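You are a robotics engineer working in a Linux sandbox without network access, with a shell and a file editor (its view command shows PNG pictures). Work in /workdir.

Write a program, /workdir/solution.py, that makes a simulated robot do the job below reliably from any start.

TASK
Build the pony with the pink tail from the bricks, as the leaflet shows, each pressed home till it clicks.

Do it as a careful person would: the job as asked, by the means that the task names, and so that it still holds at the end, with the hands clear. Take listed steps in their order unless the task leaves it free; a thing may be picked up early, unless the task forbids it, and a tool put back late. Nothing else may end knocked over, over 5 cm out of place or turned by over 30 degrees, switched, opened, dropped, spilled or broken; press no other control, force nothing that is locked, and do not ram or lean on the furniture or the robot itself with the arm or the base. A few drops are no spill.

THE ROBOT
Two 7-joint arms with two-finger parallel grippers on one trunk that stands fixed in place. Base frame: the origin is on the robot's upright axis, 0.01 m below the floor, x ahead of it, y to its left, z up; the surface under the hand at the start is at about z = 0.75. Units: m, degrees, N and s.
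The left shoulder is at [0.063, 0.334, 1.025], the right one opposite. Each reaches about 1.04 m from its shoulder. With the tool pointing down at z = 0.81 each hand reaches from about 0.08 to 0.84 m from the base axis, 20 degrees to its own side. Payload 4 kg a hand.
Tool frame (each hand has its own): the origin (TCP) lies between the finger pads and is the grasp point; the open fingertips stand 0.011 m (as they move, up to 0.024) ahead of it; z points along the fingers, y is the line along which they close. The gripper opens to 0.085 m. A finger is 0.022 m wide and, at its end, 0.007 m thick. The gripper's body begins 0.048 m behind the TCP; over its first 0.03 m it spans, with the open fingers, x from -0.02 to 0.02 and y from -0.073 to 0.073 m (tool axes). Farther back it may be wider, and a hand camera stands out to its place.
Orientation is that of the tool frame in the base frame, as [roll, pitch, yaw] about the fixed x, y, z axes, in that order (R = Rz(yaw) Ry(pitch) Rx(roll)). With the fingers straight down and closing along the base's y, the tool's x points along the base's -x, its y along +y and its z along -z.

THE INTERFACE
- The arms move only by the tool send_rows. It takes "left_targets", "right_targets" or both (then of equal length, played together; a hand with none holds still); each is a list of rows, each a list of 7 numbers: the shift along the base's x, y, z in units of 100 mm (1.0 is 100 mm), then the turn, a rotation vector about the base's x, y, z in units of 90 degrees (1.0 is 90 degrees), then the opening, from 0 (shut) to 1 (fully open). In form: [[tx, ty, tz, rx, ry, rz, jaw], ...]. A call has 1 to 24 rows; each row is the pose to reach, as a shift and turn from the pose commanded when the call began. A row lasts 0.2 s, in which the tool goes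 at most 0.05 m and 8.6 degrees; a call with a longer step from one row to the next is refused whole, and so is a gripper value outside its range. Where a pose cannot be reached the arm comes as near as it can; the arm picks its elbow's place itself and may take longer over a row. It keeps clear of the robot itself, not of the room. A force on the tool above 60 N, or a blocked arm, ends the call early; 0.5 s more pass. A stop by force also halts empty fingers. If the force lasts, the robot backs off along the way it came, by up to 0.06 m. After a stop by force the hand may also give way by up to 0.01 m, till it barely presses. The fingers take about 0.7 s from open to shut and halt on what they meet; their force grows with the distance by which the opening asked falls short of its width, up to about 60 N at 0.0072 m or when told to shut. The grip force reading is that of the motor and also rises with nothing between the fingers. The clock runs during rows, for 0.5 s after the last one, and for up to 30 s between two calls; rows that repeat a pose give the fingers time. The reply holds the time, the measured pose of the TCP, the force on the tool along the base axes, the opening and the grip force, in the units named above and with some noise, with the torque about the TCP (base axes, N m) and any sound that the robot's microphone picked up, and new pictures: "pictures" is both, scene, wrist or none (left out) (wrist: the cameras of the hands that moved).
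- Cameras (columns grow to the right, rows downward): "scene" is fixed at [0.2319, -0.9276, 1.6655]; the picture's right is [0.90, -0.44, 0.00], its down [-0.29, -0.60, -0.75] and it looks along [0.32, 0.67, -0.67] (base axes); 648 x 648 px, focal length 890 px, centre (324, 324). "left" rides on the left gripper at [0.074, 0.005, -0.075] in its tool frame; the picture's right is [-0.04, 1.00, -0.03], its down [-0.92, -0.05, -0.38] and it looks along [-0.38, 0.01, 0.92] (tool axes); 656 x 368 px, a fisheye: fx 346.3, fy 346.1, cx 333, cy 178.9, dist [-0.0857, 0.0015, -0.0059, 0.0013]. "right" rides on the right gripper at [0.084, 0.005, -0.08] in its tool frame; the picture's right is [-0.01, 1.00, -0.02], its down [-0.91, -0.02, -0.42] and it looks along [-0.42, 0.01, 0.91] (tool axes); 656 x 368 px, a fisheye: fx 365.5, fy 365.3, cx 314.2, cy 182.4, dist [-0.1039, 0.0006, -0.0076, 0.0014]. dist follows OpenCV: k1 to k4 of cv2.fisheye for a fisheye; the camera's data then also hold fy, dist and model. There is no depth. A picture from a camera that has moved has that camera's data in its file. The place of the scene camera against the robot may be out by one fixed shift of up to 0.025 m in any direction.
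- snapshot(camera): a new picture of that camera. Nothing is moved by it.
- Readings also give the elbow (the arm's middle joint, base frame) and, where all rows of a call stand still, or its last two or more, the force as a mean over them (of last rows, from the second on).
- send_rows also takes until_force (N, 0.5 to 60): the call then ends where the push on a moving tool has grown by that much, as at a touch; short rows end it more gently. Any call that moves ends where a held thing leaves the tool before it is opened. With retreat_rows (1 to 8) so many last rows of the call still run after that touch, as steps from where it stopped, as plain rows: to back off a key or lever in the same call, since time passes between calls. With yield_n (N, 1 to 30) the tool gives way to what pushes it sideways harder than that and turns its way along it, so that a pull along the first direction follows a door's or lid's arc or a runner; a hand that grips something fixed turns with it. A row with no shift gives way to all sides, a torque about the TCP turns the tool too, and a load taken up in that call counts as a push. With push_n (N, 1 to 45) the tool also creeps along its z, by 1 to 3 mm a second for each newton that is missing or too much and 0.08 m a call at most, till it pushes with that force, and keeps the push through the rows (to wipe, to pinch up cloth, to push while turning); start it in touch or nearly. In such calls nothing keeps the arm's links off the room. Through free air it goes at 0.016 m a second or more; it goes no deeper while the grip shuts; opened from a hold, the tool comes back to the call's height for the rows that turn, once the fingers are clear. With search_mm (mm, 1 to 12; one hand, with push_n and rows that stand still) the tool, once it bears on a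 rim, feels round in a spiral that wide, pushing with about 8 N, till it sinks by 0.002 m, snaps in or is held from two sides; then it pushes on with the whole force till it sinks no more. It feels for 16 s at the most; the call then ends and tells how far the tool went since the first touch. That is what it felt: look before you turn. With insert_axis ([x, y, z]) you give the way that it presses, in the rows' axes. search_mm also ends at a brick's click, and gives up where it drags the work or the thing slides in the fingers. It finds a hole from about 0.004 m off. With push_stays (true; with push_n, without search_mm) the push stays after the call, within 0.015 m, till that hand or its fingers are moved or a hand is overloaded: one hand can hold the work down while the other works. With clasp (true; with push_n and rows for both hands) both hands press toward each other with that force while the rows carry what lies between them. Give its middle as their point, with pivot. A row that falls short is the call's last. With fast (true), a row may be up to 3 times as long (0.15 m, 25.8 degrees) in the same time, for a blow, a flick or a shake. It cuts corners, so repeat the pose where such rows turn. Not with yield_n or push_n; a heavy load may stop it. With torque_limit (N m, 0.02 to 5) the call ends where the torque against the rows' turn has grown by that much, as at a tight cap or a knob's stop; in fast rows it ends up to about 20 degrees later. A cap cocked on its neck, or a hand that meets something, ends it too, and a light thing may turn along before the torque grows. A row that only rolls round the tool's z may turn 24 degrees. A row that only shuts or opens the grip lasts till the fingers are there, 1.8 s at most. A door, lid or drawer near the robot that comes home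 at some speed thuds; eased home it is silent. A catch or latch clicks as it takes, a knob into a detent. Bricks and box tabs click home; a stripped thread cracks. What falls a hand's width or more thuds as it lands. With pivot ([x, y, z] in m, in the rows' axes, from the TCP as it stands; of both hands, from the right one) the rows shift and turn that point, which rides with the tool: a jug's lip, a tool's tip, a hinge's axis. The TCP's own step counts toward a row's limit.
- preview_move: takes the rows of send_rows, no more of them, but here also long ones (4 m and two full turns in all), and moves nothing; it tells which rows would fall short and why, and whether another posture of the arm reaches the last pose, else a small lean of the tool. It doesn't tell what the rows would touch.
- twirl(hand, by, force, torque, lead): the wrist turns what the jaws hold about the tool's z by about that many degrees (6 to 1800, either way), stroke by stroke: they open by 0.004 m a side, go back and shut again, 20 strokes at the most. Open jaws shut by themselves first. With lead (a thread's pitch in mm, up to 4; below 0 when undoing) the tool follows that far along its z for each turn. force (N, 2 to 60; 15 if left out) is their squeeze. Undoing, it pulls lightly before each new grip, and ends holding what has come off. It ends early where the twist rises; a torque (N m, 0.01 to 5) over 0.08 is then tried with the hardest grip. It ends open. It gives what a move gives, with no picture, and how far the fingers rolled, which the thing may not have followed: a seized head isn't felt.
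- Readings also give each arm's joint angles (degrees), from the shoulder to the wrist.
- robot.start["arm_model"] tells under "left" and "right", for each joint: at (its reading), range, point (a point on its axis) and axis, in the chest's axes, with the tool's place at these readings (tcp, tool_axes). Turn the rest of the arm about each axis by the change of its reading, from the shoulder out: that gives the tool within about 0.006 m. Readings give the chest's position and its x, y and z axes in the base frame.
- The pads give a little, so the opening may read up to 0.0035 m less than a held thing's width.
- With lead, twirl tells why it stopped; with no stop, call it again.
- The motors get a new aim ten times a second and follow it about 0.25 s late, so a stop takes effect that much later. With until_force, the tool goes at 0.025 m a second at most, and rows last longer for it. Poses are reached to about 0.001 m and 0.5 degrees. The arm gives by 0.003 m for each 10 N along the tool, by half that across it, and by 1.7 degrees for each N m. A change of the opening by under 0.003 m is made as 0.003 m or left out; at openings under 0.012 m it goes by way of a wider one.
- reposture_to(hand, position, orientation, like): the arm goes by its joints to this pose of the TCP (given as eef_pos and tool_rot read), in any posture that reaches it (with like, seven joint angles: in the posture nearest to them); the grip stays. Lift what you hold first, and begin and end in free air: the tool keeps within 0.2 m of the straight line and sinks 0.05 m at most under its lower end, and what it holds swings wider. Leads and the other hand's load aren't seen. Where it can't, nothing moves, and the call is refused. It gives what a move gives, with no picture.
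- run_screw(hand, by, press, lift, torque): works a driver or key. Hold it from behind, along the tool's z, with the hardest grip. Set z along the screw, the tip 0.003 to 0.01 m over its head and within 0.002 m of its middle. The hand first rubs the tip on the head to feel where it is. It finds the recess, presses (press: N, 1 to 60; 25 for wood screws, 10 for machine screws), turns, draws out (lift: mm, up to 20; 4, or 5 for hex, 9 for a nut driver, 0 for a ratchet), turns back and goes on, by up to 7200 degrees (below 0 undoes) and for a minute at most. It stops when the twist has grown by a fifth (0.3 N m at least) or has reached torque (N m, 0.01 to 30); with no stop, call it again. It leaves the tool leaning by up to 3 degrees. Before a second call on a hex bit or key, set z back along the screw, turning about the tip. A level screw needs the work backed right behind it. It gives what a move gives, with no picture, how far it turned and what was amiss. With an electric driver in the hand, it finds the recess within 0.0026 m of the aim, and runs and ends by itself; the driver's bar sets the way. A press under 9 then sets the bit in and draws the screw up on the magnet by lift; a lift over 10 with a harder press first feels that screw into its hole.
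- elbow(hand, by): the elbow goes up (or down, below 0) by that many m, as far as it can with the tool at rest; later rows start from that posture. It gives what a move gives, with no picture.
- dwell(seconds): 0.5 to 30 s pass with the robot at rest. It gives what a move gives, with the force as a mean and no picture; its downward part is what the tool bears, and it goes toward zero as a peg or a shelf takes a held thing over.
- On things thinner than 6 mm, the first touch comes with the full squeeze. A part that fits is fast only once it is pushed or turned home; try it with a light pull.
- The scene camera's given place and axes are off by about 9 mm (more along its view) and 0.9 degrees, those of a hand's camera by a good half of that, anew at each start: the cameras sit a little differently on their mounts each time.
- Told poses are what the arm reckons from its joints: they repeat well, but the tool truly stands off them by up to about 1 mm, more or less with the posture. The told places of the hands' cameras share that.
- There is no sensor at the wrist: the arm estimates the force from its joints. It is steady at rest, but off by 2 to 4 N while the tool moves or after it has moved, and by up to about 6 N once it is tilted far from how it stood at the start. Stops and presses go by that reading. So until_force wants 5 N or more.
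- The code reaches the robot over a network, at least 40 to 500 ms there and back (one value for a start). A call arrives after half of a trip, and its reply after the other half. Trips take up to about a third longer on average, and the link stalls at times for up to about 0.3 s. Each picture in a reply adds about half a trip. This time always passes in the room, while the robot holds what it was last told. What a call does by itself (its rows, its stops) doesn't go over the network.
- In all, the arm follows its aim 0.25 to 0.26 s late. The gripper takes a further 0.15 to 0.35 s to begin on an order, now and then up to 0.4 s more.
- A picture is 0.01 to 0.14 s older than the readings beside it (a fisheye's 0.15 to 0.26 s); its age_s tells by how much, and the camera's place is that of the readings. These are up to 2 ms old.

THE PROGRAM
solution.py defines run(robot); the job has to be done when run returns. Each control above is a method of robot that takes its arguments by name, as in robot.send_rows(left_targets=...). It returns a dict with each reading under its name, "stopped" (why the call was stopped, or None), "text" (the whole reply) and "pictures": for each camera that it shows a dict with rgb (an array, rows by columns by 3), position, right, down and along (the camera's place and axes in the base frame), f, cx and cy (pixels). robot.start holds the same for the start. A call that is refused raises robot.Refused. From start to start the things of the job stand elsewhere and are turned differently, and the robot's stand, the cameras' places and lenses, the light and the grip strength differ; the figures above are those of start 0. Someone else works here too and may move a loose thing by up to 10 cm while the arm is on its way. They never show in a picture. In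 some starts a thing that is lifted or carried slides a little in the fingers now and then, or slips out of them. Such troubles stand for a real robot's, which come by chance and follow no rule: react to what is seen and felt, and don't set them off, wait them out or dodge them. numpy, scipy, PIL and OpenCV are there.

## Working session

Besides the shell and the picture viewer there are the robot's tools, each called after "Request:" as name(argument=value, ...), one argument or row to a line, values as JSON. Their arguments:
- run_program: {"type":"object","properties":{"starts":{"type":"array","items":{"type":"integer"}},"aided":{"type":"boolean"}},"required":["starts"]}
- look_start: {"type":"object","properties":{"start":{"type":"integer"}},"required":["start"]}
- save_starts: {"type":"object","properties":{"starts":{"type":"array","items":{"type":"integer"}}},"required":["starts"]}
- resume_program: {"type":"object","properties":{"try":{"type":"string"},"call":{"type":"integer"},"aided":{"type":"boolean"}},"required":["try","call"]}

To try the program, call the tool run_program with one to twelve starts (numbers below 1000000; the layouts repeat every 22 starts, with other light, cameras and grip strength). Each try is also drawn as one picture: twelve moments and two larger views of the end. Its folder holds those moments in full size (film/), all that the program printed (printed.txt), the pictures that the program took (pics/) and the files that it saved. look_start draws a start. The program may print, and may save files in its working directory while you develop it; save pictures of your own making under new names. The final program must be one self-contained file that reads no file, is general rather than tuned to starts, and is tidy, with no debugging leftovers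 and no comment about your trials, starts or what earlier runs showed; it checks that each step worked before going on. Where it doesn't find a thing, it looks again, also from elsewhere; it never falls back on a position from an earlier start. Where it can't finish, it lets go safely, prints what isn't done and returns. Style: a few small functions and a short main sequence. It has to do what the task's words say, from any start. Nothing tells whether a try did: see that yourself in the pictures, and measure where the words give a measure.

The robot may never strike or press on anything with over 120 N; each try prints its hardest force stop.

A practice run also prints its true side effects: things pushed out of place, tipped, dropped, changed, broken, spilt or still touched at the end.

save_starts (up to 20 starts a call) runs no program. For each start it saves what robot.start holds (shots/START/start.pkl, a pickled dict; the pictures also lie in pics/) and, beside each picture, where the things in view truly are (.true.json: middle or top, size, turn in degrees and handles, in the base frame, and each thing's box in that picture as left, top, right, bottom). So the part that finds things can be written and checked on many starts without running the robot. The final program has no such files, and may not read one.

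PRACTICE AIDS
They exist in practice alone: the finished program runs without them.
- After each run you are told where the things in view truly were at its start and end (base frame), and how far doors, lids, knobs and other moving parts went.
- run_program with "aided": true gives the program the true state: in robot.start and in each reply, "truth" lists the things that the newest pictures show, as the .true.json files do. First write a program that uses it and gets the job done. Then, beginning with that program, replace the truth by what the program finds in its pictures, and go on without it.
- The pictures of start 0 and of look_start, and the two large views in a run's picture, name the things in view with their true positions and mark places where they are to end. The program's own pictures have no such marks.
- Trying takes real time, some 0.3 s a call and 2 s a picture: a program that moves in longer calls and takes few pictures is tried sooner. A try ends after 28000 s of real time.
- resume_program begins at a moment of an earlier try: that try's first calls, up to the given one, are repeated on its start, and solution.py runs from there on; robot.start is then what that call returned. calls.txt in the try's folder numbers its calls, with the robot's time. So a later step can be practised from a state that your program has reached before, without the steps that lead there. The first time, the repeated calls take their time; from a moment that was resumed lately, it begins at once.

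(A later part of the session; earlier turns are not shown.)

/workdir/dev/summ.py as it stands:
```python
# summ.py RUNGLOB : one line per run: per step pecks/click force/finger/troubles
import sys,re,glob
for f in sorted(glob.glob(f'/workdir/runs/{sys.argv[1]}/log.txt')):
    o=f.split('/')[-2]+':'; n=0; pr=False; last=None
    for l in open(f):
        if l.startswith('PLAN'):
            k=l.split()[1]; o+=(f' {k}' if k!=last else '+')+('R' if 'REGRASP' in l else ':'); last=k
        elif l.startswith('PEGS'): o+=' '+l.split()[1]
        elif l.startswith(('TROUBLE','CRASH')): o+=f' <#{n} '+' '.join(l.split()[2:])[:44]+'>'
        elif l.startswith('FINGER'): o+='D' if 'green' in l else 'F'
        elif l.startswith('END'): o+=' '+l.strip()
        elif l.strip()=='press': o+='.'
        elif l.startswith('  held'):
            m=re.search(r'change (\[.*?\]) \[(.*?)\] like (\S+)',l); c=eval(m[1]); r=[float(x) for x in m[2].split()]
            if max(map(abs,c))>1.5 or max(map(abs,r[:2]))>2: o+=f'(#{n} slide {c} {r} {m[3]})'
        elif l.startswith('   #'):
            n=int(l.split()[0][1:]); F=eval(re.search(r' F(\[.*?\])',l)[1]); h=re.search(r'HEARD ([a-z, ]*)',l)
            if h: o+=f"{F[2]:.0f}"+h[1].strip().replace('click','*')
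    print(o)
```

Request:
run_program(
  starts=[42,43,47,49,50,51,53,55,56,58,66,68],
  aided=true,
)

```text
start 42: the program ran to its end; ended at 1129 s after 581 calls; force stops 0; side effects: none; picture: runs/029_start42/film.png
truly, at the start (base frame, m): green base plate middle [0.724, 0.022, 0.753], turned -69.0 degrees; purple two-by-two brick middle [0.737, 0.194, 0.76], turned 127.0 degrees; purple two-by-two brick middle [0.665, -0.127, 0.76], turned 68.0 degrees; pink round brick middle [0.759, -0.114, 0.76], turned 92.0 degrees; white two-by-two brick middle [0.756, -0.29, 0.76], turned -70.0 degrees; white two-by-two brick middle [0.569, -0.156, 0.76], turned -102.0 degrees; pink round brick middle [0.759, -0.199, 0.76], turned 87.0 degrees; white two-by-six brick middle [0.626, 0.23, 0.76], turned 100.0 degrees; pink two-by-two sloped brick middle [0.667, -0.265, 0.76], turned -137.0 degrees; white two-by-two sloped brick middle [0.803, 0.321, 0.76], turned -58.0 degrees; teal two-by-two building plate middle [0.738, 0.33, 0.753], turned 73.0 degrees; white two-by-two brick middle [0.637, 0.355, 0.76], turned 107.0 degrees; yellow two-by-two building tile middle [0.538, 0.256, 0.751], turned -117.0 degrees; white two-by-two brick middle [0.658, -0.196, 0.76], turned 87.0 degrees; white two-by-three brick middle [0.674, 0.148, 0.76], turned 78.0 degrees; pink two-by-two sloped brick middle [0.619, -0.101, 0.76], turned -45.0 degrees
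truly, at the end (base frame, m): green base plate middle [0.681, 0.003, 0.753], turned -86.0 degrees; purple two-by-two brick middle [0.684, -0.045, 0.766], turned 4.0 degrees; purple two-by-two brick middle [0.68, 0.019, 0.766], turned 4.0 degrees; pink round brick middle [0.677, 0.051, 0.785], turned 94.0 degrees; white two-by-two brick middle [0.684, -0.045, 0.843], turned 4.0 degrees; white two-by-two brick middle [0.68, 0.019, 0.785], turned -176.0 degrees; pink round brick middle [0.678, 0.051, 0.766], turned 94.0 degrees; white two-by-six brick middle [0.682, -0.013, 0.805], turned 94.0 degrees; pink two-by-two sloped brick middle [0.677, 0.051, 0.805], turned 94.0 degrees; white two-by-two sloped brick middle [0.68, 0.019, 0.824], turned 94.0 degrees; teal two-by-two building plate middle [0.682, -0.013, 0.817], turned 4.0 degrees; white two-by-two brick middle [0.684, -0.045, 0.824], turned 4.0 degrees; yellow two-by-two building tile middle [0.682, -0.013, 0.822], turned 94.0 degrees; white two-by-two brick middle [0.684, -0.045, 0.785], turned 94.0 degrees; white two-by-three brick middle [0.685, -0.053, 0.862], turned 94.0 degrees; pink two-by-two sloped brick middle [0.684, -0.044, 0.881], turned 93.0 degrees
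Trying again: the pink slope slipped out of the fingers.

start 43: the program ran to its end; ended at 915 s after 453 calls; force stops 0; side effects: none; picture: runs/029_start43/film.png
truly, at the start (base frame, m): green base plate middle [0.681, -0.048, 0.746], turned -77.0 degrees; purple two-by-two brick middle [0.859, -0.174, 0.752], turned 97.0 degrees; purple two-by-two brick middle [0.727, -0.164, 0.752], turned 74.0 degrees; pink round brick middle [0.82, 0.087, 0.752], turned 76.0 degrees; white two-by-two brick middle [0.741, -0.354, 0.752], turned -120.0 degrees; white two-by-two brick middle [0.537, -0.235, 0.752], turned -114.0 degrees; pink round brick middle [0.706, -0.264, 0.752], turned 79.0 degrees; white two-by-six brick middle [0.654, 0.127, 0.752], turned 79.0 degrees; pink two-by-two sloped brick middle [0.721, 0.271, 0.752], turned -74.0 degrees; white two-by-two sloped brick middle [0.682, -0.368, 0.752], turned -120.0 degrees; teal two-by-two building plate middle [0.656, 0.268, 0.746], turned 86.0 degrees; white two-by-two brick middle [0.808, 0.174, 0.752], turned 119.0 degrees; yellow two-by-two building tile middle [0.713, 0.137, 0.743], turned -112.0 degrees; white two-by-two brick middle [0.642, -0.267, 0.752], turned 100.0 degrees; white two-by-three brick middle [0.771, -0.211, 0.752], turned -115.0 degrees; pink two-by-two sloped brick middle [0.549, 0.198, 0.752], turned -107.0 degrees
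truly, at the end (base frame, m): green base plate middle [0.653, -0.054, 0.746], turned -84.0 degrees; purple two-by-two brick middle [0.658, -0.102, 0.758], turned 96.0 degrees; purple two-by-two brick middle [0.651, -0.038, 0.758], turned 6.0 degrees; pink round brick middle [0.647, -0.006, 0.778], turned 6.0 degrees; white two-by-two brick middle [0.658, -0.102, 0.835], turned -84.0 degrees; white two-by-two brick middle [0.651, -0.038, 0.778], turned -174.0 degrees; pink round brick middle [0.648, -0.006, 0.758], turned 96.0 degrees; white two-by-six brick middle [0.654, -0.07, 0.797], turned 96.0 degrees; pink two-by-two sloped brick middle [0.658, -0.102, 0.874], turned 96.0 degrees; white two-by-two sloped brick middle [0.651, -0.038, 0.816], turned 96.0 degrees; teal two-by-two building plate middle [0.654, -0.07, 0.81], turned 6.0 degrees; white two-by-two brick middle [0.658, -0.102, 0.816], turned 6.0 degrees; yellow two-by-two building tile middle [0.654, -0.07, 0.814], turned 96.0 degrees; white two-by-two brick middle [0.658, -0.102, 0.778], turned 96.0 degrees; white two-by-three brick middle [0.659, -0.109, 0.854], turned -84.0 degrees; pink two-by-two sloped brick middle [0.647, -0.006, 0.797], turned 96.0 degrees

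start 47: the program ran to its end; ended at 1031 s after 528 calls; force stops 0; side effects: none; picture: runs/029_start47/film.png
truly, at the start (base frame, m): green base plate middle [0.686, -0.086, 0.736], turned -86.0 degrees; purple two-by-two brick middle [0.529, -0.095, 0.743], turned 71.0 degrees; purple two-by-two brick middle [0.755, 0.229, 0.743], turned 88.0 degrees; pink round brick middle [0.54, -0.014, 0.743], turned 89.0 degrees; white two-by-two brick middle [0.522, -0.4, 0.743], turned -43.0 degrees; white two-by-two brick middle [0.681, -0.231, 0.743], turned -98.0 degrees; pink round brick middle [0.737, -0.291, 0.743], turned 123.0 degrees; white two-by-six brick middle [0.672, 0.092, 0.743], turned 71.0 degrees; pink two-by-two sloped brick middle [0.535, -0.268, 0.743], turned -40.0 degrees; white two-by-two sloped brick middle [0.8, -0.032, 0.743], turned -91.0 degrees; teal two-by-two building plate middle [0.763, 0.148, 0.736], turned 133.0 degrees; white two-by-two brick middle [0.84, 0.147, 0.743], turned 101.0 degrees; yellow two-by-two building tile middle [0.709, 0.183, 0.734], turned -129.0 degrees; white two-by-two brick middle [0.583, -0.171, 0.743], turned 75.0 degrees; white two-by-three brick middle [0.755, -0.205, 0.743], turned -175.0 degrees; pink two-by-two sloped brick middle [0.771, -0.38, 0.743], turned -123.0 degrees
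truly, at the end (base frame, m): green base plate middle [0.682, -0.084, 0.736], turned -85.0 degrees; purple two-by-two brick middle [0.681, -0.068, 0.749], turned 5.0 degrees; purple two-by-two brick middle [0.686, -0.132, 0.749], turned 95.0 degrees; pink round brick middle [0.678, -0.036, 0.749], turned 5.0 degrees; white two-by-two brick middle [0.686, -0.132, 0.807], turned 95.0 degrees; white two-by-two brick middle [0.686, -0.132, 0.768], turned -85.0 degrees; pink round brick middle [0.678, -0.036, 0.768], turned -175.0 degrees; white two-by-six brick middle [0.683, -0.1, 0.787], turned 95.0 degrees; pink two-by-two sloped brick middle [0.678, -0.036, 0.788], turned 95.0 degrees; white two-by-two sloped brick middle [0.681, -0.068, 0.807], turned 95.0 degrees; teal two-by-two building plate middle [0.684, -0.1, 0.8], turned -175.0 degrees; white two-by-two brick middle [0.686, -0.132, 0.826], turned 95.0 degrees; yellow two-by-two building tile middle [0.683, -0.1, 0.805], turned 95.0 degrees; white two-by-two brick middle [0.681, -0.068, 0.768], turned -175.0 degrees; white two-by-three brick middle [0.687, -0.14, 0.845], turned 95.0 degrees; pink two-by-two sloped brick middle [0.686, -0.132, 0.864], turned 95.0 degrees
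Trying again: the pink round brick is no longer where it was.

start 49: the program ran to its end; ended at 1010 s after 500 calls; force stops 0; side effects: none; picture: runs/029_start49/film.png
truly, at the start (base frame, m): green base plate middle [0.682, -0.032, 0.741], turned -97.0 degrees; purple two-by-two brick middle [0.689, -0.324, 0.747], turned 87.0 degrees; purple two-by-two brick middle [0.602, -0.254, 0.747], turned 89.0 degrees; pink round brick middle [0.749, -0.246, 0.747], turned 70.0 degrees; white two-by-two brick middle [0.552, -0.183, 0.747], turned -81.0 degrees; white two-by-two brick middle [0.829, 0.259, 0.747], turned -127.0 degrees; pink round brick middle [0.534, 0.139, 0.747], turned 95.0 degrees; white two-by-six brick middle [0.645, 0.148, 0.747], turned 83.0 degrees; pink two-by-two sloped brick middle [0.728, 0.135, 0.747], turned -93.0 degrees; white two-by-two sloped brick middle [0.752, -0.296, 0.747], turned -97.0 degrees; teal two-by-two building plate middle [0.733, 0.221, 0.741], turned 96.0 degrees; white two-by-two brick middle [0.813, 0.158, 0.747], turned 97.0 degrees; yellow two-by-two building tile middle [0.555, 0.19, 0.739], turned -73.0 degrees; white two-by-two brick middle [0.683, -0.248, 0.747], turned 104.0 degrees; white two-by-three brick middle [0.566, -0.104, 0.747], turned 88.0 degrees; pink two-by-two sloped brick middle [0.548, 0.284, 0.747], turned -80.0 degrees
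truly, at the end (base frame, m): green base plate middle [0.68, -0.028, 0.741], turned -97.0 degrees; purple two-by-two brick middle [0.674, -0.076, 0.754], turned 83.0 degrees; purple two-by-two brick middle [0.682, -0.012, 0.754], turned 173.0 degrees; pink round brick middle [0.686, 0.019, 0.773], turned 83.0 degrees; white two-by-two brick middle [0.682, -0.012, 0.773], turned -7.0 degrees; white two-by-two brick middle [0.674, -0.076, 0.83], turned -97.0 degrees; pink round brick middle [0.686, 0.019, 0.754], turned -7.0 degrees; white two-by-six brick middle [0.678, -0.044, 0.792], turned 83.0 degrees; pink two-by-two sloped brick middle [0.674, -0.076, 0.869], turned 83.0 degrees; white two-by-two sloped brick middle [0.682, -0.012, 0.811], turned 83.0 degrees; teal two-by-two building plate middle [0.678, -0.044, 0.805], turned -7.0 degrees; white two-by-two brick middle [0.674, -0.076, 0.773], turned 83.0 degrees; yellow two-by-two building tile middle [0.678, -0.044, 0.809], turned -97.0 degrees; white two-by-two brick middle [0.674, -0.076, 0.811], turned -97.0 degrees; white two-by-three brick middle [0.673, -0.084, 0.85], turned 83.0 degrees; pink two-by-two sloped brick middle [0.686, 0.019, 0.792], turned 83.0 degrees
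Trying again: the fingers missed the purple 2x2 brick.

start 50: the program ran to its end; ended at 1080 s after 535 calls; force stops 0; side effects: none; picture: runs/029_start50/film.png
truly, at the start (base frame, m): green base plate middle [0.708, -0.112, 0.743], turned -62.0 degrees; purple two-by-two brick middle [0.653, -0.246, 0.749], turned 78.0 degrees; purple two-by-two brick middle [0.677, 0.03, 0.749], turned 77.0 degrees; pink round brick middle [0.613, -0.311, 0.749], turned 76.0 degrees; white two-by-two brick middle [0.738, -0.403, 0.749], turned -85.0 degrees; white two-by-two brick middle [0.895, 0.191, 0.749], turned -90.0 degrees; pink round brick middle [0.605, -0.19, 0.749], turned 105.0 degrees; white two-by-six brick middle [0.577, 0.036, 0.749], turned 115.0 degrees; pink two-by-two sloped brick middle [0.614, -0.378, 0.749], turned -81.0 degrees; white two-by-two sloped brick middle [0.764, 0.056, 0.749], turned -134.0 degrees; teal two-by-two building plate middle [0.666, 0.136, 0.743], turned 71.0 degrees; white two-by-two brick middle [0.697, -0.307, 0.749], turned 116.0 degrees; yellow two-by-two building tile middle [0.777, 0.181, 0.741], turned -122.0 degrees; white two-by-two brick middle [0.724, 0.235, 0.749], turned 88.0 degrees; white two-by-three brick middle [0.548, -0.172, 0.749], turned -111.0 degrees; pink two-by-two sloped brick middle [0.74, -0.273, 0.749], turned -97.0 degrees
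truly, at the end (base frame, m): green base plate middle [0.644, -0.144, 0.743], turned -84.0 degrees; purple two-by-two brick middle [0.649, -0.192, 0.756], turned 96.0 degrees; purple two-by-two brick middle [0.643, -0.128, 0.756], turned 6.0 degrees; pink round brick middle [0.64, -0.096, 0.756], turned 96.0 degrees; white two-by-two brick middle [0.649, -0.192, 0.833], turned -84.0 degrees; white two-by-two brick middle [0.649, -0.192, 0.813], turned -174.0 degrees; pink round brick middle [0.64, -0.096, 0.775], turned 96.0 degrees; white two-by-six brick middle [0.646, -0.16, 0.794], turned 96.0 degrees; pink two-by-two sloped brick middle [0.649, -0.192, 0.871], turned 96.0 degrees; white two-by-two sloped brick middle [0.643, -0.128, 0.814], turned 96.0 degrees; teal two-by-two building plate middle [0.646, -0.16, 0.807], turned -84.0 degrees; white two-by-two brick middle [0.649, -0.192, 0.775], turned 96.0 degrees; yellow two-by-two building tile middle [0.646, -0.16, 0.811], turned -174.0 degrees; white two-by-two brick middle [0.643, -0.128, 0.775], turned 6.0 degrees; white two-by-three brick middle [0.65, -0.2, 0.852], turned -85.0 degrees; pink two-by-two sloped brick middle [0.64, -0.096, 0.794], turned 96.0 degrees
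Trying again: the fingers missed the teal plate.

start 51: the program ran to its end; ended at 1099 s after 473 calls; force stops 0; side effects: none; picture: runs/029_start51/film.png
truly, at the start (base frame, m): green base plate middle [0.674, -0.045, 0.745], turned -98.0 degrees; purple two-by-two brick middle [0.843, 0.194, 0.751], turned 40.0 degrees; purple two-by-two brick middle [0.538, -0.281, 0.751], turned 120.0 degrees; pink round brick middle [0.591, 0.207, 0.751], turned 82.0 degrees; white two-by-two brick middle [0.691, -0.306, 0.751], turned -58.0 degrees; white two-by-two brick middle [0.769, 0.153, 0.751], turned -62.0 degrees; pink round brick middle [0.711, 0.262, 0.751], turned 100.0 degrees; white two-by-six brick middle [0.656, 0.159, 0.751], turned 94.0 degrees; pink two-by-two sloped brick middle [0.559, 0.132, 0.751], turned -93.0 degrees; white two-by-two sloped brick middle [0.741, -0.253, 0.751], turned -96.0 degrees; teal two-by-two building plate middle [0.712, 0.137, 0.745], turned 75.0 degrees; white two-by-two brick middle [0.744, -0.379, 0.751], turned 70.0 degrees; yellow two-by-two building tile middle [0.717, 0.205, 0.743], turned -91.0 degrees; white two-by-two brick middle [0.599, -0.303, 0.751], turned 98.0 degrees; white two-by-three brick middle [0.586, -0.14, 0.751], turned -84.0 degrees; pink two-by-two sloped brick middle [0.777, -0.12, 0.751], turned -104.0 degrees
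truly, at the end (base frame, m): green base plate middle [0.664, -0.047, 0.745], turned -98.0 degrees; purple two-by-two brick middle [0.657, -0.095, 0.758], turned 82.0 degrees; purple two-by-two brick middle [0.666, -0.031, 0.758], turned 172.0 degrees; pink round brick middle [0.671, 0.0, 0.758], turned 82.0 degrees; white two-by-two brick middle [0.657, -0.095, 0.777], turned -8.0 degrees; white two-by-two brick middle [0.657, -0.095, 0.834], turned -8.0 degrees; white two-by-six brick middle [0.662, -0.063, 0.796], turned 82.0 degrees; pink two-by-two sloped brick middle [0.671, 0.0, 0.796], turned 82.0 degrees; white two-by-two sloped brick middle [0.666, -0.031, 0.815], turned 82.0 degrees; white two-by-two brick middle [0.657, -0.095, 0.815], turned 172.0 degrees; yellow two-by-two building tile middle [0.662, -0.063, 0.813], turned 172.0 degrees; white two-by-two brick middle [0.666, -0.031, 0.777], turned 172.0 degrees; white two-by-three brick middle [0.656, -0.103, 0.854], turned -98.0 degrees; pink two-by-two sloped brick middle [0.657, -0.095, 0.873], turned 82.0 degrees; red round brick middle [0.635, 0.03, 0.758], turned -127.0 degrees; blue round brick middle [0.664, -0.104, 0.892], turned 131.0 degrees

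start 53: the program ran to its end; ended at 1042 s after 483 calls; force stops 0; side effects: none; picture: runs/029_start53/film.png
truly, at the start (base frame, m): green base plate middle [0.667, -0.073, 0.75], turned -95.0 degrees; purple two-by-two brick middle [0.795, 0.212, 0.756], turned 133.0 degrees; purple two-by-two brick middle [0.534, 0.254, 0.756], turned 57.0 degrees; pink round brick middle [0.723, -0.29, 0.756], turned 93.0 degrees; white two-by-two brick middle [0.787, 0.117, 0.756], turned -99.0 degrees; white two-by-two brick middle [0.719, -0.239, 0.756], turned -89.0 degrees; pink round brick middle [0.641, -0.247, 0.756], turned 112.0 degrees; white two-by-six brick middle [0.624, 0.153, 0.756], turned 114.0 degrees; pink two-by-two sloped brick middle [0.758, 0.291, 0.756], turned -68.0 degrees; white two-by-two sloped brick middle [0.535, 0.11, 0.756], turned -105.0 degrees; teal two-by-two building plate middle [0.713, 0.212, 0.75], turned 119.0 degrees; white two-by-two brick middle [0.545, -0.264, 0.756], turned 92.0 degrees; yellow two-by-two building tile middle [0.656, 0.257, 0.748], turned -65.0 degrees; white two-by-two brick middle [0.602, 0.05, 0.756], turned 120.0 degrees; white two-by-three brick middle [0.548, -0.333, 0.756], turned -2.0 degrees; pink two-by-two sloped brick middle [0.771, -0.235, 0.756], turned -87.0 degrees
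truly, at the end (base frame, m): green base plate middle [0.661, -0.071, 0.75], turned -97.0 degrees; purple two-by-two brick middle [0.662, -0.055, 0.763], turned 83.0 degrees; purple two-by-two brick middle [0.655, -0.119, 0.763], turned 83.0 degrees; white two-by-two brick middle [0.655, -0.119, 0.782], turned -97.0 degrees; white two-by-two brick middle [0.662, -0.055, 0.782], turned -7.0 degrees; white two-by-six brick middle [0.659, -0.087, 0.801], turned 83.0 degrees; pink two-by-two sloped brick middle [0.666, -0.023, 0.801], turned 83.0 degrees; white two-by-two sloped brick middle [0.662, -0.055, 0.82], turned 83.0 degrees; white two-by-two brick middle [0.655, -0.119, 0.84], turned 83.0 degrees; yellow two-by-two building tile middle [0.659, -0.087, 0.818], turned 173.0 degrees; white two-by-two brick middle [0.655, -0.119, 0.82], turned 173.0 degrees; white two-by-three brick middle [0.654, -0.126, 0.859], turned 83.0 degrees; pink two-by-two sloped brick middle [0.655, -0.118, 0.878], turned 83.0 degrees; blue round brick middle [0.646, -0.126, 0.897], turned 78.0 degrees; red round brick middle [0.662, -0.127, 0.897], turned -92.0 degrees; red round brick middle [0.62, -0.074, 0.763], turned -52.0 degrees

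start 55: the program ran to its end; ended at 1044 s after 498 calls; force stops 0; side effects: none; picture: runs/029_start55/film.png
truly, at the start (base frame, m): green base plate middle [0.689, 0.039, 0.75], turned -55.0 degrees; purple two-by-two brick middle [0.762, -0.324, 0.757], turned 85.0 degrees; purple two-by-two brick middle [0.575, 0.197, 0.757], turned 67.0 degrees; pink round brick middle [0.826, 0.255, 0.757], turned 88.0 degrees; white two-by-two brick middle [0.748, -0.255, 0.757], turned -95.0 degrees; white two-by-two brick middle [0.739, -0.159, 0.757], turned -77.0 degrees; pink round brick middle [0.573, -0.203, 0.757], turned 119.0 degrees; white two-by-six brick middle [0.634, 0.225, 0.757], turned 107.0 degrees; pink two-by-two sloped brick middle [0.697, -0.106, 0.757], turned -79.0 degrees; white two-by-two sloped brick middle [0.773, 0.204, 0.757], turned -59.0 degrees; teal two-by-two building plate middle [0.711, 0.297, 0.75], turned 113.0 degrees; white two-by-two brick middle [0.585, -0.136, 0.757], turned 114.0 degrees; yellow two-by-two building tile middle [0.632, 0.309, 0.748], turned -84.0 degrees; white two-by-two brick middle [0.839, 0.312, 0.757], turned 63.0 degrees; white two-by-three brick middle [0.872, 0.204, 0.757], turned -79.0 degrees; pink two-by-two sloped brick middle [0.804, -0.207, 0.757], turned -62.0 degrees
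truly, at the end (base frame, m): green base plate middle [0.613, -0.001, 0.75], turned -70.0 degrees; purple two-by-two brick middle [0.629, -0.046, 0.763], turned 110.0 degrees; purple two-by-two brick middle [0.608, 0.014, 0.763], turned -70.0 degrees; pink round brick middle [0.597, 0.044, 0.782], turned 20.0 degrees; white two-by-two brick middle [0.629, -0.046, 0.84], turned -70.0 degrees; white two-by-two brick middle [0.629, -0.046, 0.821], turned -70.0 degrees; pink round brick middle [0.597, 0.044, 0.763], turned 110.0 degrees; white two-by-six brick middle [0.618, -0.016, 0.801], turned 110.0 degrees; pink two-by-two sloped brick middle [0.597, 0.044, 0.801], turned 110.0 degrees; white two-by-two sloped brick middle [0.608, 0.014, 0.821], turned 110.0 degrees; teal two-by-two building plate middle [0.618, -0.016, 0.814], turned 20.0 degrees; white two-by-two brick middle [0.608, 0.014, 0.782], turned 110.0 degrees; yellow two-by-two building tile middle [0.618, -0.016, 0.818], turned -160.0 degrees; white two-by-two brick middle [0.629, -0.046, 0.782], turned 20.0 degrees; white two-by-three brick middle [0.632, -0.054, 0.859], turned -70.0 degrees; pink two-by-two sloped brick middle [0.629, -0.046, 0.878], turned 110.0 degrees

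start 56: the program ran to its end; ended at 1169 s after 549 calls; force stops 0; side effects: none; picture: runs/029_start56/film.png
truly, at the start (base frame, m): green base plate middle [0.683, 0.028, 0.751], turned -64.0 degrees; purple two-by-two brick middle [0.667, -0.251, 0.757], turned 103.0 degrees; purple two-by-two brick middle [0.566, -0.199, 0.757], turned 81.0 degrees; pink round brick middle [0.804, -0.132, 0.757], turned 88.0 degrees; white two-by-two brick middle [0.761, -0.299, 0.757], turned -86.0 degrees; white two-by-two brick middle [0.752, -0.111, 0.757], turned -94.0 degrees; pink round brick middle [0.678, -0.115, 0.757], turned 69.0 degrees; white two-by-six brick middle [0.638, 0.201, 0.757], turned 108.0 degrees; pink two-by-two sloped brick middle [0.627, -0.302, 0.757], turned -103.0 degrees; white two-by-two sloped brick middle [0.91, 0.266, 0.757], turned -95.0 degrees; teal two-by-two building plate middle [0.746, 0.183, 0.751], turned 140.0 degrees; white two-by-two brick middle [0.539, 0.233, 0.757], turned 74.0 degrees; yellow two-by-two building tile middle [0.622, 0.306, 0.749], turned -72.0 degrees; white two-by-two brick middle [0.779, 0.1, 0.757], turned 113.0 degrees; white two-by-three brick middle [0.694, 0.3, 0.757], turned 79.0 degrees; pink two-by-two sloped brick middle [0.857, 0.159, 0.757], turned -44.0 degrees
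truly, at the end (base frame, m): green base plate middle [0.638, 0.006, 0.751], turned -80.0 degrees; purple two-by-two brick middle [0.647, -0.041, 0.764], turned 100.0 degrees; purple two-by-two brick middle [0.635, 0.022, 0.764], turned 10.0 degrees; pink round brick middle [0.63, 0.053, 0.764], turned 100.0 degrees; white two-by-two brick middle [0.647, -0.041, 0.84], turned -80.0 degrees; white two-by-two brick middle [0.647, -0.041, 0.783], turned -80.0 degrees; pink round brick middle [0.63, 0.053, 0.783], turned 10.0 degrees; white two-by-six brick middle [0.641, -0.01, 0.802], turned 100.0 degrees; pink two-by-two sloped brick middle [0.647, -0.041, 0.879], turned 100.0 degrees; white two-by-two sloped brick middle [0.635, 0.022, 0.821], turned 100.0 degrees; teal two-by-two building plate middle [0.641, -0.01, 0.815], turned 100.0 degrees; white two-by-two brick middle [0.647, -0.041, 0.821], turned 10.0 degrees; yellow two-by-two building tile middle [0.641, -0.01, 0.819], turned -170.0 degrees; white two-by-two brick middle [0.635, 0.022, 0.783], turned 10.0 degrees; white two-by-three brick middle [0.648, -0.049, 0.86], turned -80.0 degrees; pink two-by-two sloped brick middle [0.63, 0.053, 0.802], turned 101.0 degrees

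start 58: the program ran to its end; ended at 931 s after 471 calls; force stops 0; side effects: none; picture: runs/029_start58/film.png
truly, at the start (base frame, m): green base plate middle [0.708, -0.04, 0.745], turned -84.0 degrees; purple two-by-two brick middle [0.742, -0.282, 0.751], turned 76.0 degrees; purple two-by-two brick middle [0.776, 0.141, 0.751], turned 116.0 degrees; pink round brick middle [0.846, 0.251, 0.751], turned 116.0 degrees; white two-by-two brick middle [0.605, 0.265, 0.751], turned -49.0 degrees; white two-by-two brick middle [0.81, 0.048, 0.751], turned -79.0 degrees; pink round brick middle [0.854, 0.153, 0.751], turned 107.0 degrees; white two-by-six brick middle [0.625, 0.127, 0.751], turned 86.0 degrees; pink two-by-two sloped brick middle [0.572, -0.111, 0.751], turned -114.0 degrees; white two-by-two sloped brick middle [0.691, -0.394, 0.751], turned -91.0 degrees; teal two-by-two building plate middle [0.784, 0.259, 0.745], turned 107.0 degrees; white two-by-two brick middle [0.823, -0.331, 0.751], turned 57.0 degrees; yellow two-by-two building tile middle [0.728, 0.107, 0.743], turned -87.0 degrees; white two-by-two brick middle [0.56, -0.286, 0.751], turned 109.0 degrees; white two-by-three brick middle [0.573, -0.358, 0.751], turned 33.0 degrees; pink two-by-two sloped brick middle [0.535, -0.167, 0.751], turned -102.0 degrees
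truly, at the end (base frame, m): green base plate middle [0.685, -0.049, 0.745], turned -93.0 degrees; purple two-by-two brick middle [0.683, -0.097, 0.758], turned 87.0 degrees; purple two-by-two brick middle [0.686, -0.033, 0.758], turned -2.0 degrees; pink round brick middle [0.687, -0.001, 0.758], turned 87.0 degrees; white two-by-two brick middle [0.686, -0.033, 0.777], turned -92.0 degrees; white two-by-two brick middle [0.683, -0.097, 0.834], turned -93.0 degrees; pink round brick middle [0.687, -0.001, 0.777], turned -3.0 degrees; white two-by-six brick middle [0.685, -0.065, 0.796], turned 87.0 degrees; pink two-by-two sloped brick middle [0.688, -0.001, 0.796], turned 87.0 degrees; white two-by-two sloped brick middle [0.686, -0.033, 0.815], turned 88.0 degrees; teal two-by-two building plate middle [0.685, -0.065, 0.809], turned -3.0 degrees; white two-by-two brick middle [0.683, -0.097, 0.777], turned 87.0 degrees; yellow two-by-two building tile middle [0.685, -0.065, 0.813], turned 177.0 degrees; white two-by-two brick middle [0.683, -0.097, 0.815], turned 177.0 degrees; white two-by-three brick middle [0.683, -0.105, 0.854], turned 88.0 degrees; pink two-by-two sloped brick middle [0.683, -0.097, 0.873], turned 87.0 degrees
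Trying again: the fingers missed the pink round brick.

start 66: the program ran to its end; ended at 1188 s after 525 calls; force stops 0; side effects: none; picture: runs/029_start66/film.png
truly, at the start (base frame, m): green base plate middle [0.673, -0.129, 0.755], turned -108.0 degrees; purple two-by-two brick middle [0.603, 0.186, 0.762], turned 122.0 degrees; purple two-by-two brick middle [0.729, 0.243, 0.762], turned 70.0 degrees; pink round brick middle [0.536, -0.188, 0.762], turned 96.0 degrees; white two-by-two brick middle [0.687, -0.253, 0.762], turned -85.0 degrees; white two-by-two brick middle [0.523, 0.147, 0.762], turned -86.0 degrees; pink round brick middle [0.71, 0.042, 0.762], turned 78.0 degrees; white two-by-six brick middle [0.661, 0.125, 0.762], turned 79.0 degrees; pink two-by-two sloped brick middle [0.607, -0.391, 0.762], turned -87.0 degrees; white two-by-two sloped brick middle [0.531, -0.288, 0.762], turned -75.0 degrees; teal two-by-two building plate middle [0.714, 0.099, 0.755], turned 55.0 degrees; white two-by-two brick middle [0.513, -0.387, 0.762], turned 64.0 degrees; yellow two-by-two building tile middle [0.658, 0.029, 0.753], turned -78.0 degrees; white two-by-two brick middle [0.835, 0.226, 0.762], turned 91.0 degrees; white two-by-three brick middle [0.534, 0.088, 0.762], turned 175.0 degrees; pink two-by-two sloped brick middle [0.669, 0.227, 0.762], turned -98.0 degrees
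truly, at the end (base frame, m): green base plate middle [0.672, -0.129, 0.755], turned -108.0 degrees; purple two-by-two brick middle [0.677, -0.113, 0.768], turned 162.0 degrees; purple two-by-two brick middle [0.658, -0.174, 0.768], turned 72.0 degrees; pink round brick middle [0.687, -0.083, 0.768], turned 162.0 degrees; white two-by-two brick middle [0.658, -0.174, 0.826], turned -108.0 degrees; white two-by-two brick middle [0.658, -0.174, 0.787], turned -108.0 degrees; pink round brick middle [0.687, -0.083, 0.787], turned 162.0 degrees; white two-by-six brick middle [0.667, -0.144, 0.806], turned 72.0 degrees; pink two-by-two sloped brick middle [0.687, -0.083, 0.806], turned 72.0 degrees; white two-by-two sloped brick middle [0.677, -0.113, 0.826], turned 72.0 degrees; teal two-by-two building plate middle [0.668, -0.144, 0.819], turned 72.0 degrees; white two-by-two brick middle [0.677, -0.113, 0.787], turned 162.0 degrees; yellow two-by-two building tile middle [0.668, -0.144, 0.824], turned 72.0 degrees; white two-by-two brick middle [0.658, -0.174, 0.845], turned 72.0 degrees; white two-by-three brick middle [0.655, -0.182, 0.864], turned 72.0 degrees; pink two-by-two sloped brick middle [0.658, -0.175, 0.883], turned 72.0 degrees
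Trying again: the fingers missed the pink slope.

start 68: the program ran to its end; ended at 930 s after 463 calls; force stops 0; side effects: none; picture: runs/029_start68/film.png
truly, at the start (base frame, m): green base plate middle [0.663, -0.081, 0.751], turned -89.0 degrees; purple two-by-two brick middle [0.595, -0.367, 0.757], turned 86.0 degrees; purple two-by-two brick middle [0.684, 0.196, 0.757], turned 94.0 degrees; pink round brick middle [0.749, -0.342, 0.757], turned 82.0 degrees; white two-by-two brick middle [0.529, 0.124, 0.757], turned -79.0 degrees; white two-by-two brick middle [0.542, -0.129, 0.757], turned -101.0 degrees; pink round brick middle [0.665, -0.26, 0.757], turned 84.0 degrees; white two-by-six brick middle [0.575, 0.012, 0.757], turned 65.0 degrees; pink two-by-two sloped brick middle [0.632, 0.131, 0.757], turned -91.0 degrees; white two-by-two sloped brick middle [0.7, -0.219, 0.757], turned -77.0 degrees; teal two-by-two building plate middle [0.784, 0.162, 0.751], turned 101.0 degrees; white two-by-two brick middle [0.712, 0.081, 0.757], turned 38.0 degrees; yellow two-by-two building tile middle [0.688, 0.259, 0.749], turned -78.0 degrees; white two-by-two brick middle [0.622, -0.417, 0.757], turned 88.0 degrees; white two-by-three brick middle [0.577, -0.288, 0.757], turned -101.0 degrees; pink two-by-two sloped brick middle [0.764, 0.112, 0.757], turned -86.0 degrees
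truly, at the end (base frame, m): green base plate middle [0.663, -0.081, 0.751], turned -90.0 degrees; purple two-by-two brick middle [0.662, -0.129, 0.764], turned 180.0 degrees; purple two-by-two brick middle [0.663, -0.065, 0.764], turned 0.0 degrees; pink round brick middle [0.663, -0.033, 0.764], turned 90.0 degrees; white two-by-two brick middle [0.663, -0.065, 0.783], turned 0.0 degrees; white two-by-two brick middle [0.662, -0.129, 0.783], turned -90.0 degrees; pink round brick middle [0.663, -0.033, 0.783], turned 90.0 degrees; white two-by-six brick middle [0.662, -0.097, 0.802], turned 90.0 degrees; pink two-by-two sloped brick middle [0.663, -0.033, 0.802], turned 90.0 degrees; white two-by-two sloped brick middle [0.662, -0.065, 0.821], turned 90.0 degrees; teal two-by-two building plate middle [0.662, -0.097, 0.815], turned 90.0 degrees; white two-by-two brick middle [0.662, -0.129, 0.841], turned 0.0 degrees; yellow two-by-two building tile middle [0.662, -0.097, 0.819], turned -180.0 degrees; white two-by-two brick middle [0.662, -0.129, 0.821], turned 180.0 degrees; white two-by-three brick middle [0.662, -0.137, 0.86], turned -90.0 degrees; pink two-by-two sloped brick middle [0.662, -0.129, 0.879], turned 90.0 degrees
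```

```bash
cd /workdir && cat dev/mk.sh && python dev/summ.py '029_*' | tail -80
```

```text
#!/bin/sh
# mk.sh [final]
cd /workdir; cat dev/p1.py dev/p2.py dev/p3.py > dev/sol.py
if [ "$1" = final ]; then cp dev/sol.py solution.py; else cat dev/sol.py dev/dbg.py > solution.py; fi
python -m py_compile solution.py && wc -l solution.py
029_start42: yrbyr 0:.16* 1:.18* 2:.17* 3:.16* 4:.13* 5:..16* 6R+:.17* 7:(#231 slide [-1.6, -0.7, 3.5] [-0.1, 0.1, 0.2] 0.79).30* 8R+:.17* 9:.21* 10:.17* 11:.18* 12:.16* 13:.17* 14R <#386 pink slope slipped out of the fingers>+R+:.18* 15:.10* 16:.14* 17RD+:D+:..7* 18:....14* 19:.9* END 1111 s 115 pics
029_start43: byyrr 0:.6* 1:.10* 2:.9* 3:.9* 4:.7* 5:.7* 6:.9* 7:.19* 8:.6* 9:.7* 10:.7* 11:.6* 12:.9* 13:.8* 14R+:.8* 15:.6* 16:.9* 17:D+:.5* 18:.6* 19:.4* END 973 s 90 pics
029_start47: yrryb 0:.13* 1:.13* 2:.15* 3: <#151 pink round brick is no longer where it was>+:.11* 4:.15* 5:.16* 6:.14* 7:.31* 8R+:.18* 9:.18* 10:.15* 11:.14* 12:.16* 13:.18* 14:.18* 15:.10* 16:.9* 17:.9* 18:.7* 19:.8* END 1109 s 118 pics
029_start49: rbyry 0:.11* 1: <#90 fingers missed the purple 2x2 brick>+:.11* 2:.13* 3:.12* 4:.12* 5:.10* 6:.17* 7:.27* 8:.16* 9:.16* 10:.10* 11:.13* 12:.18* 13:.10* 14R+:..17* 15:.6* 16:.7* 17:.7* 18:.8* 19:.9* END 1041 s 98 pics
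029_start50: yyrbr 0:.15* 1:.15* 2:.17* 3:.15* 4:.14* 5:.15* 6:.18* 7:.1* 8:.17* 9: <#254 fingers missed the teal plate>+:.19* 10:..13* 11:.13* 12:.15* 13:.19* 14:.22* 15:.9* 16:...8* 17RD+RD+:D+:.4* 18:.6* 19:.7* END 1155 s 105 pics
029_start51: bryyr 0:.9* 1:.7* 2:.9* 3:.7* 4:.6* 5:.8* 6:.8* 7:.11* 8:.11* 9:.15* 10:.7* 11:.9* 12:.9* 13:.4* 14R+:.8* 15:.4* 16:.5* 17:.6* 18:.5* 19:..4* END 1076 s 102 pics
029_start53: rbyry 0:.7* 1:.9* 2:.6* 3:.7* 4:.11* 5:.8* 6R+:.6* 7:.17* 8:.10* 9:.10* 10:...10* 11:.8* 12:.9* 13:.10* 14R+:...8* 15:.5* 16:.6* 17:.7* 18:.5* 19:..4* END 1075 s 99 pics
029_start55: byyrr 0:.7* 1:.9* 2:.6* 3:.12* 4:.9* 5:.9* 6R+:.9* 7:.13* 8R+:.9* 9:.8* 10:.9* 11:.10* 12:.10* 13:.9* 14R+:.9* 15:.6* 16:...4* 17RD+RD+:D+:.6* 18:.2* 19:.5* END 1111 s 100 pics
029_start56: rybry 0:.10* 1:.16* 2:.11* 3:.16* 4:.19* 5:.11* 6R+:.16* 7:.30* 8R+:.17* 9:.15* 10:.......14* 11:.11* 12:(#381 slide [1.7, 0.2, 1.8] [-0.0, 0.0, 0.0] 0.55).18* 13:.14* 14R+:.17* 15:.6* 16:.6* 17RD+:D+:.2* 18:.9* 19:.6* END 1182 s 106 pics
029_start58: rbryy 0:.14* 1:.11* 2:.13* 3: <#128 fingers missed the pink round brick>+:.6* 4:.6* 5:.12* 6:.11* 7:.17* 8:.13* 9:.10* 10:.13* 11:.8* 12:.7* 13:.13* 14:.10* 15:.4* 16:.4* 17:D+:.4* 18:.5* 19:.5* END 981 s 95 pics
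029_start66: yrryb 0:.11* 1:.17* 2:.8* 3:.13* 4:.13* 5:.14* 6: <#185 fingers missed the pink slope>+:.12* 7:.32* 8:.13* 9:.15* 10:.14* 11:.10* 12:.14* 13:.11* 14R+:.13* 15:........5* 16:..8* 17:.4* 18:.3* 19:.4* END 1169 s 110 pics
029_start68: bryyr 0:.13* 1:.13* 2:.12* 3:.8* 4:.12* 5:.14* 6:.13* 7:.27* 8:.16* 9:.13* 10:.12* 11:.13* 12:.17* 13:.13* 14R+:.15* 15:.5* 16:..4* 17:.3* 18:.8* 19:.6* END 963 s 90 pics
```

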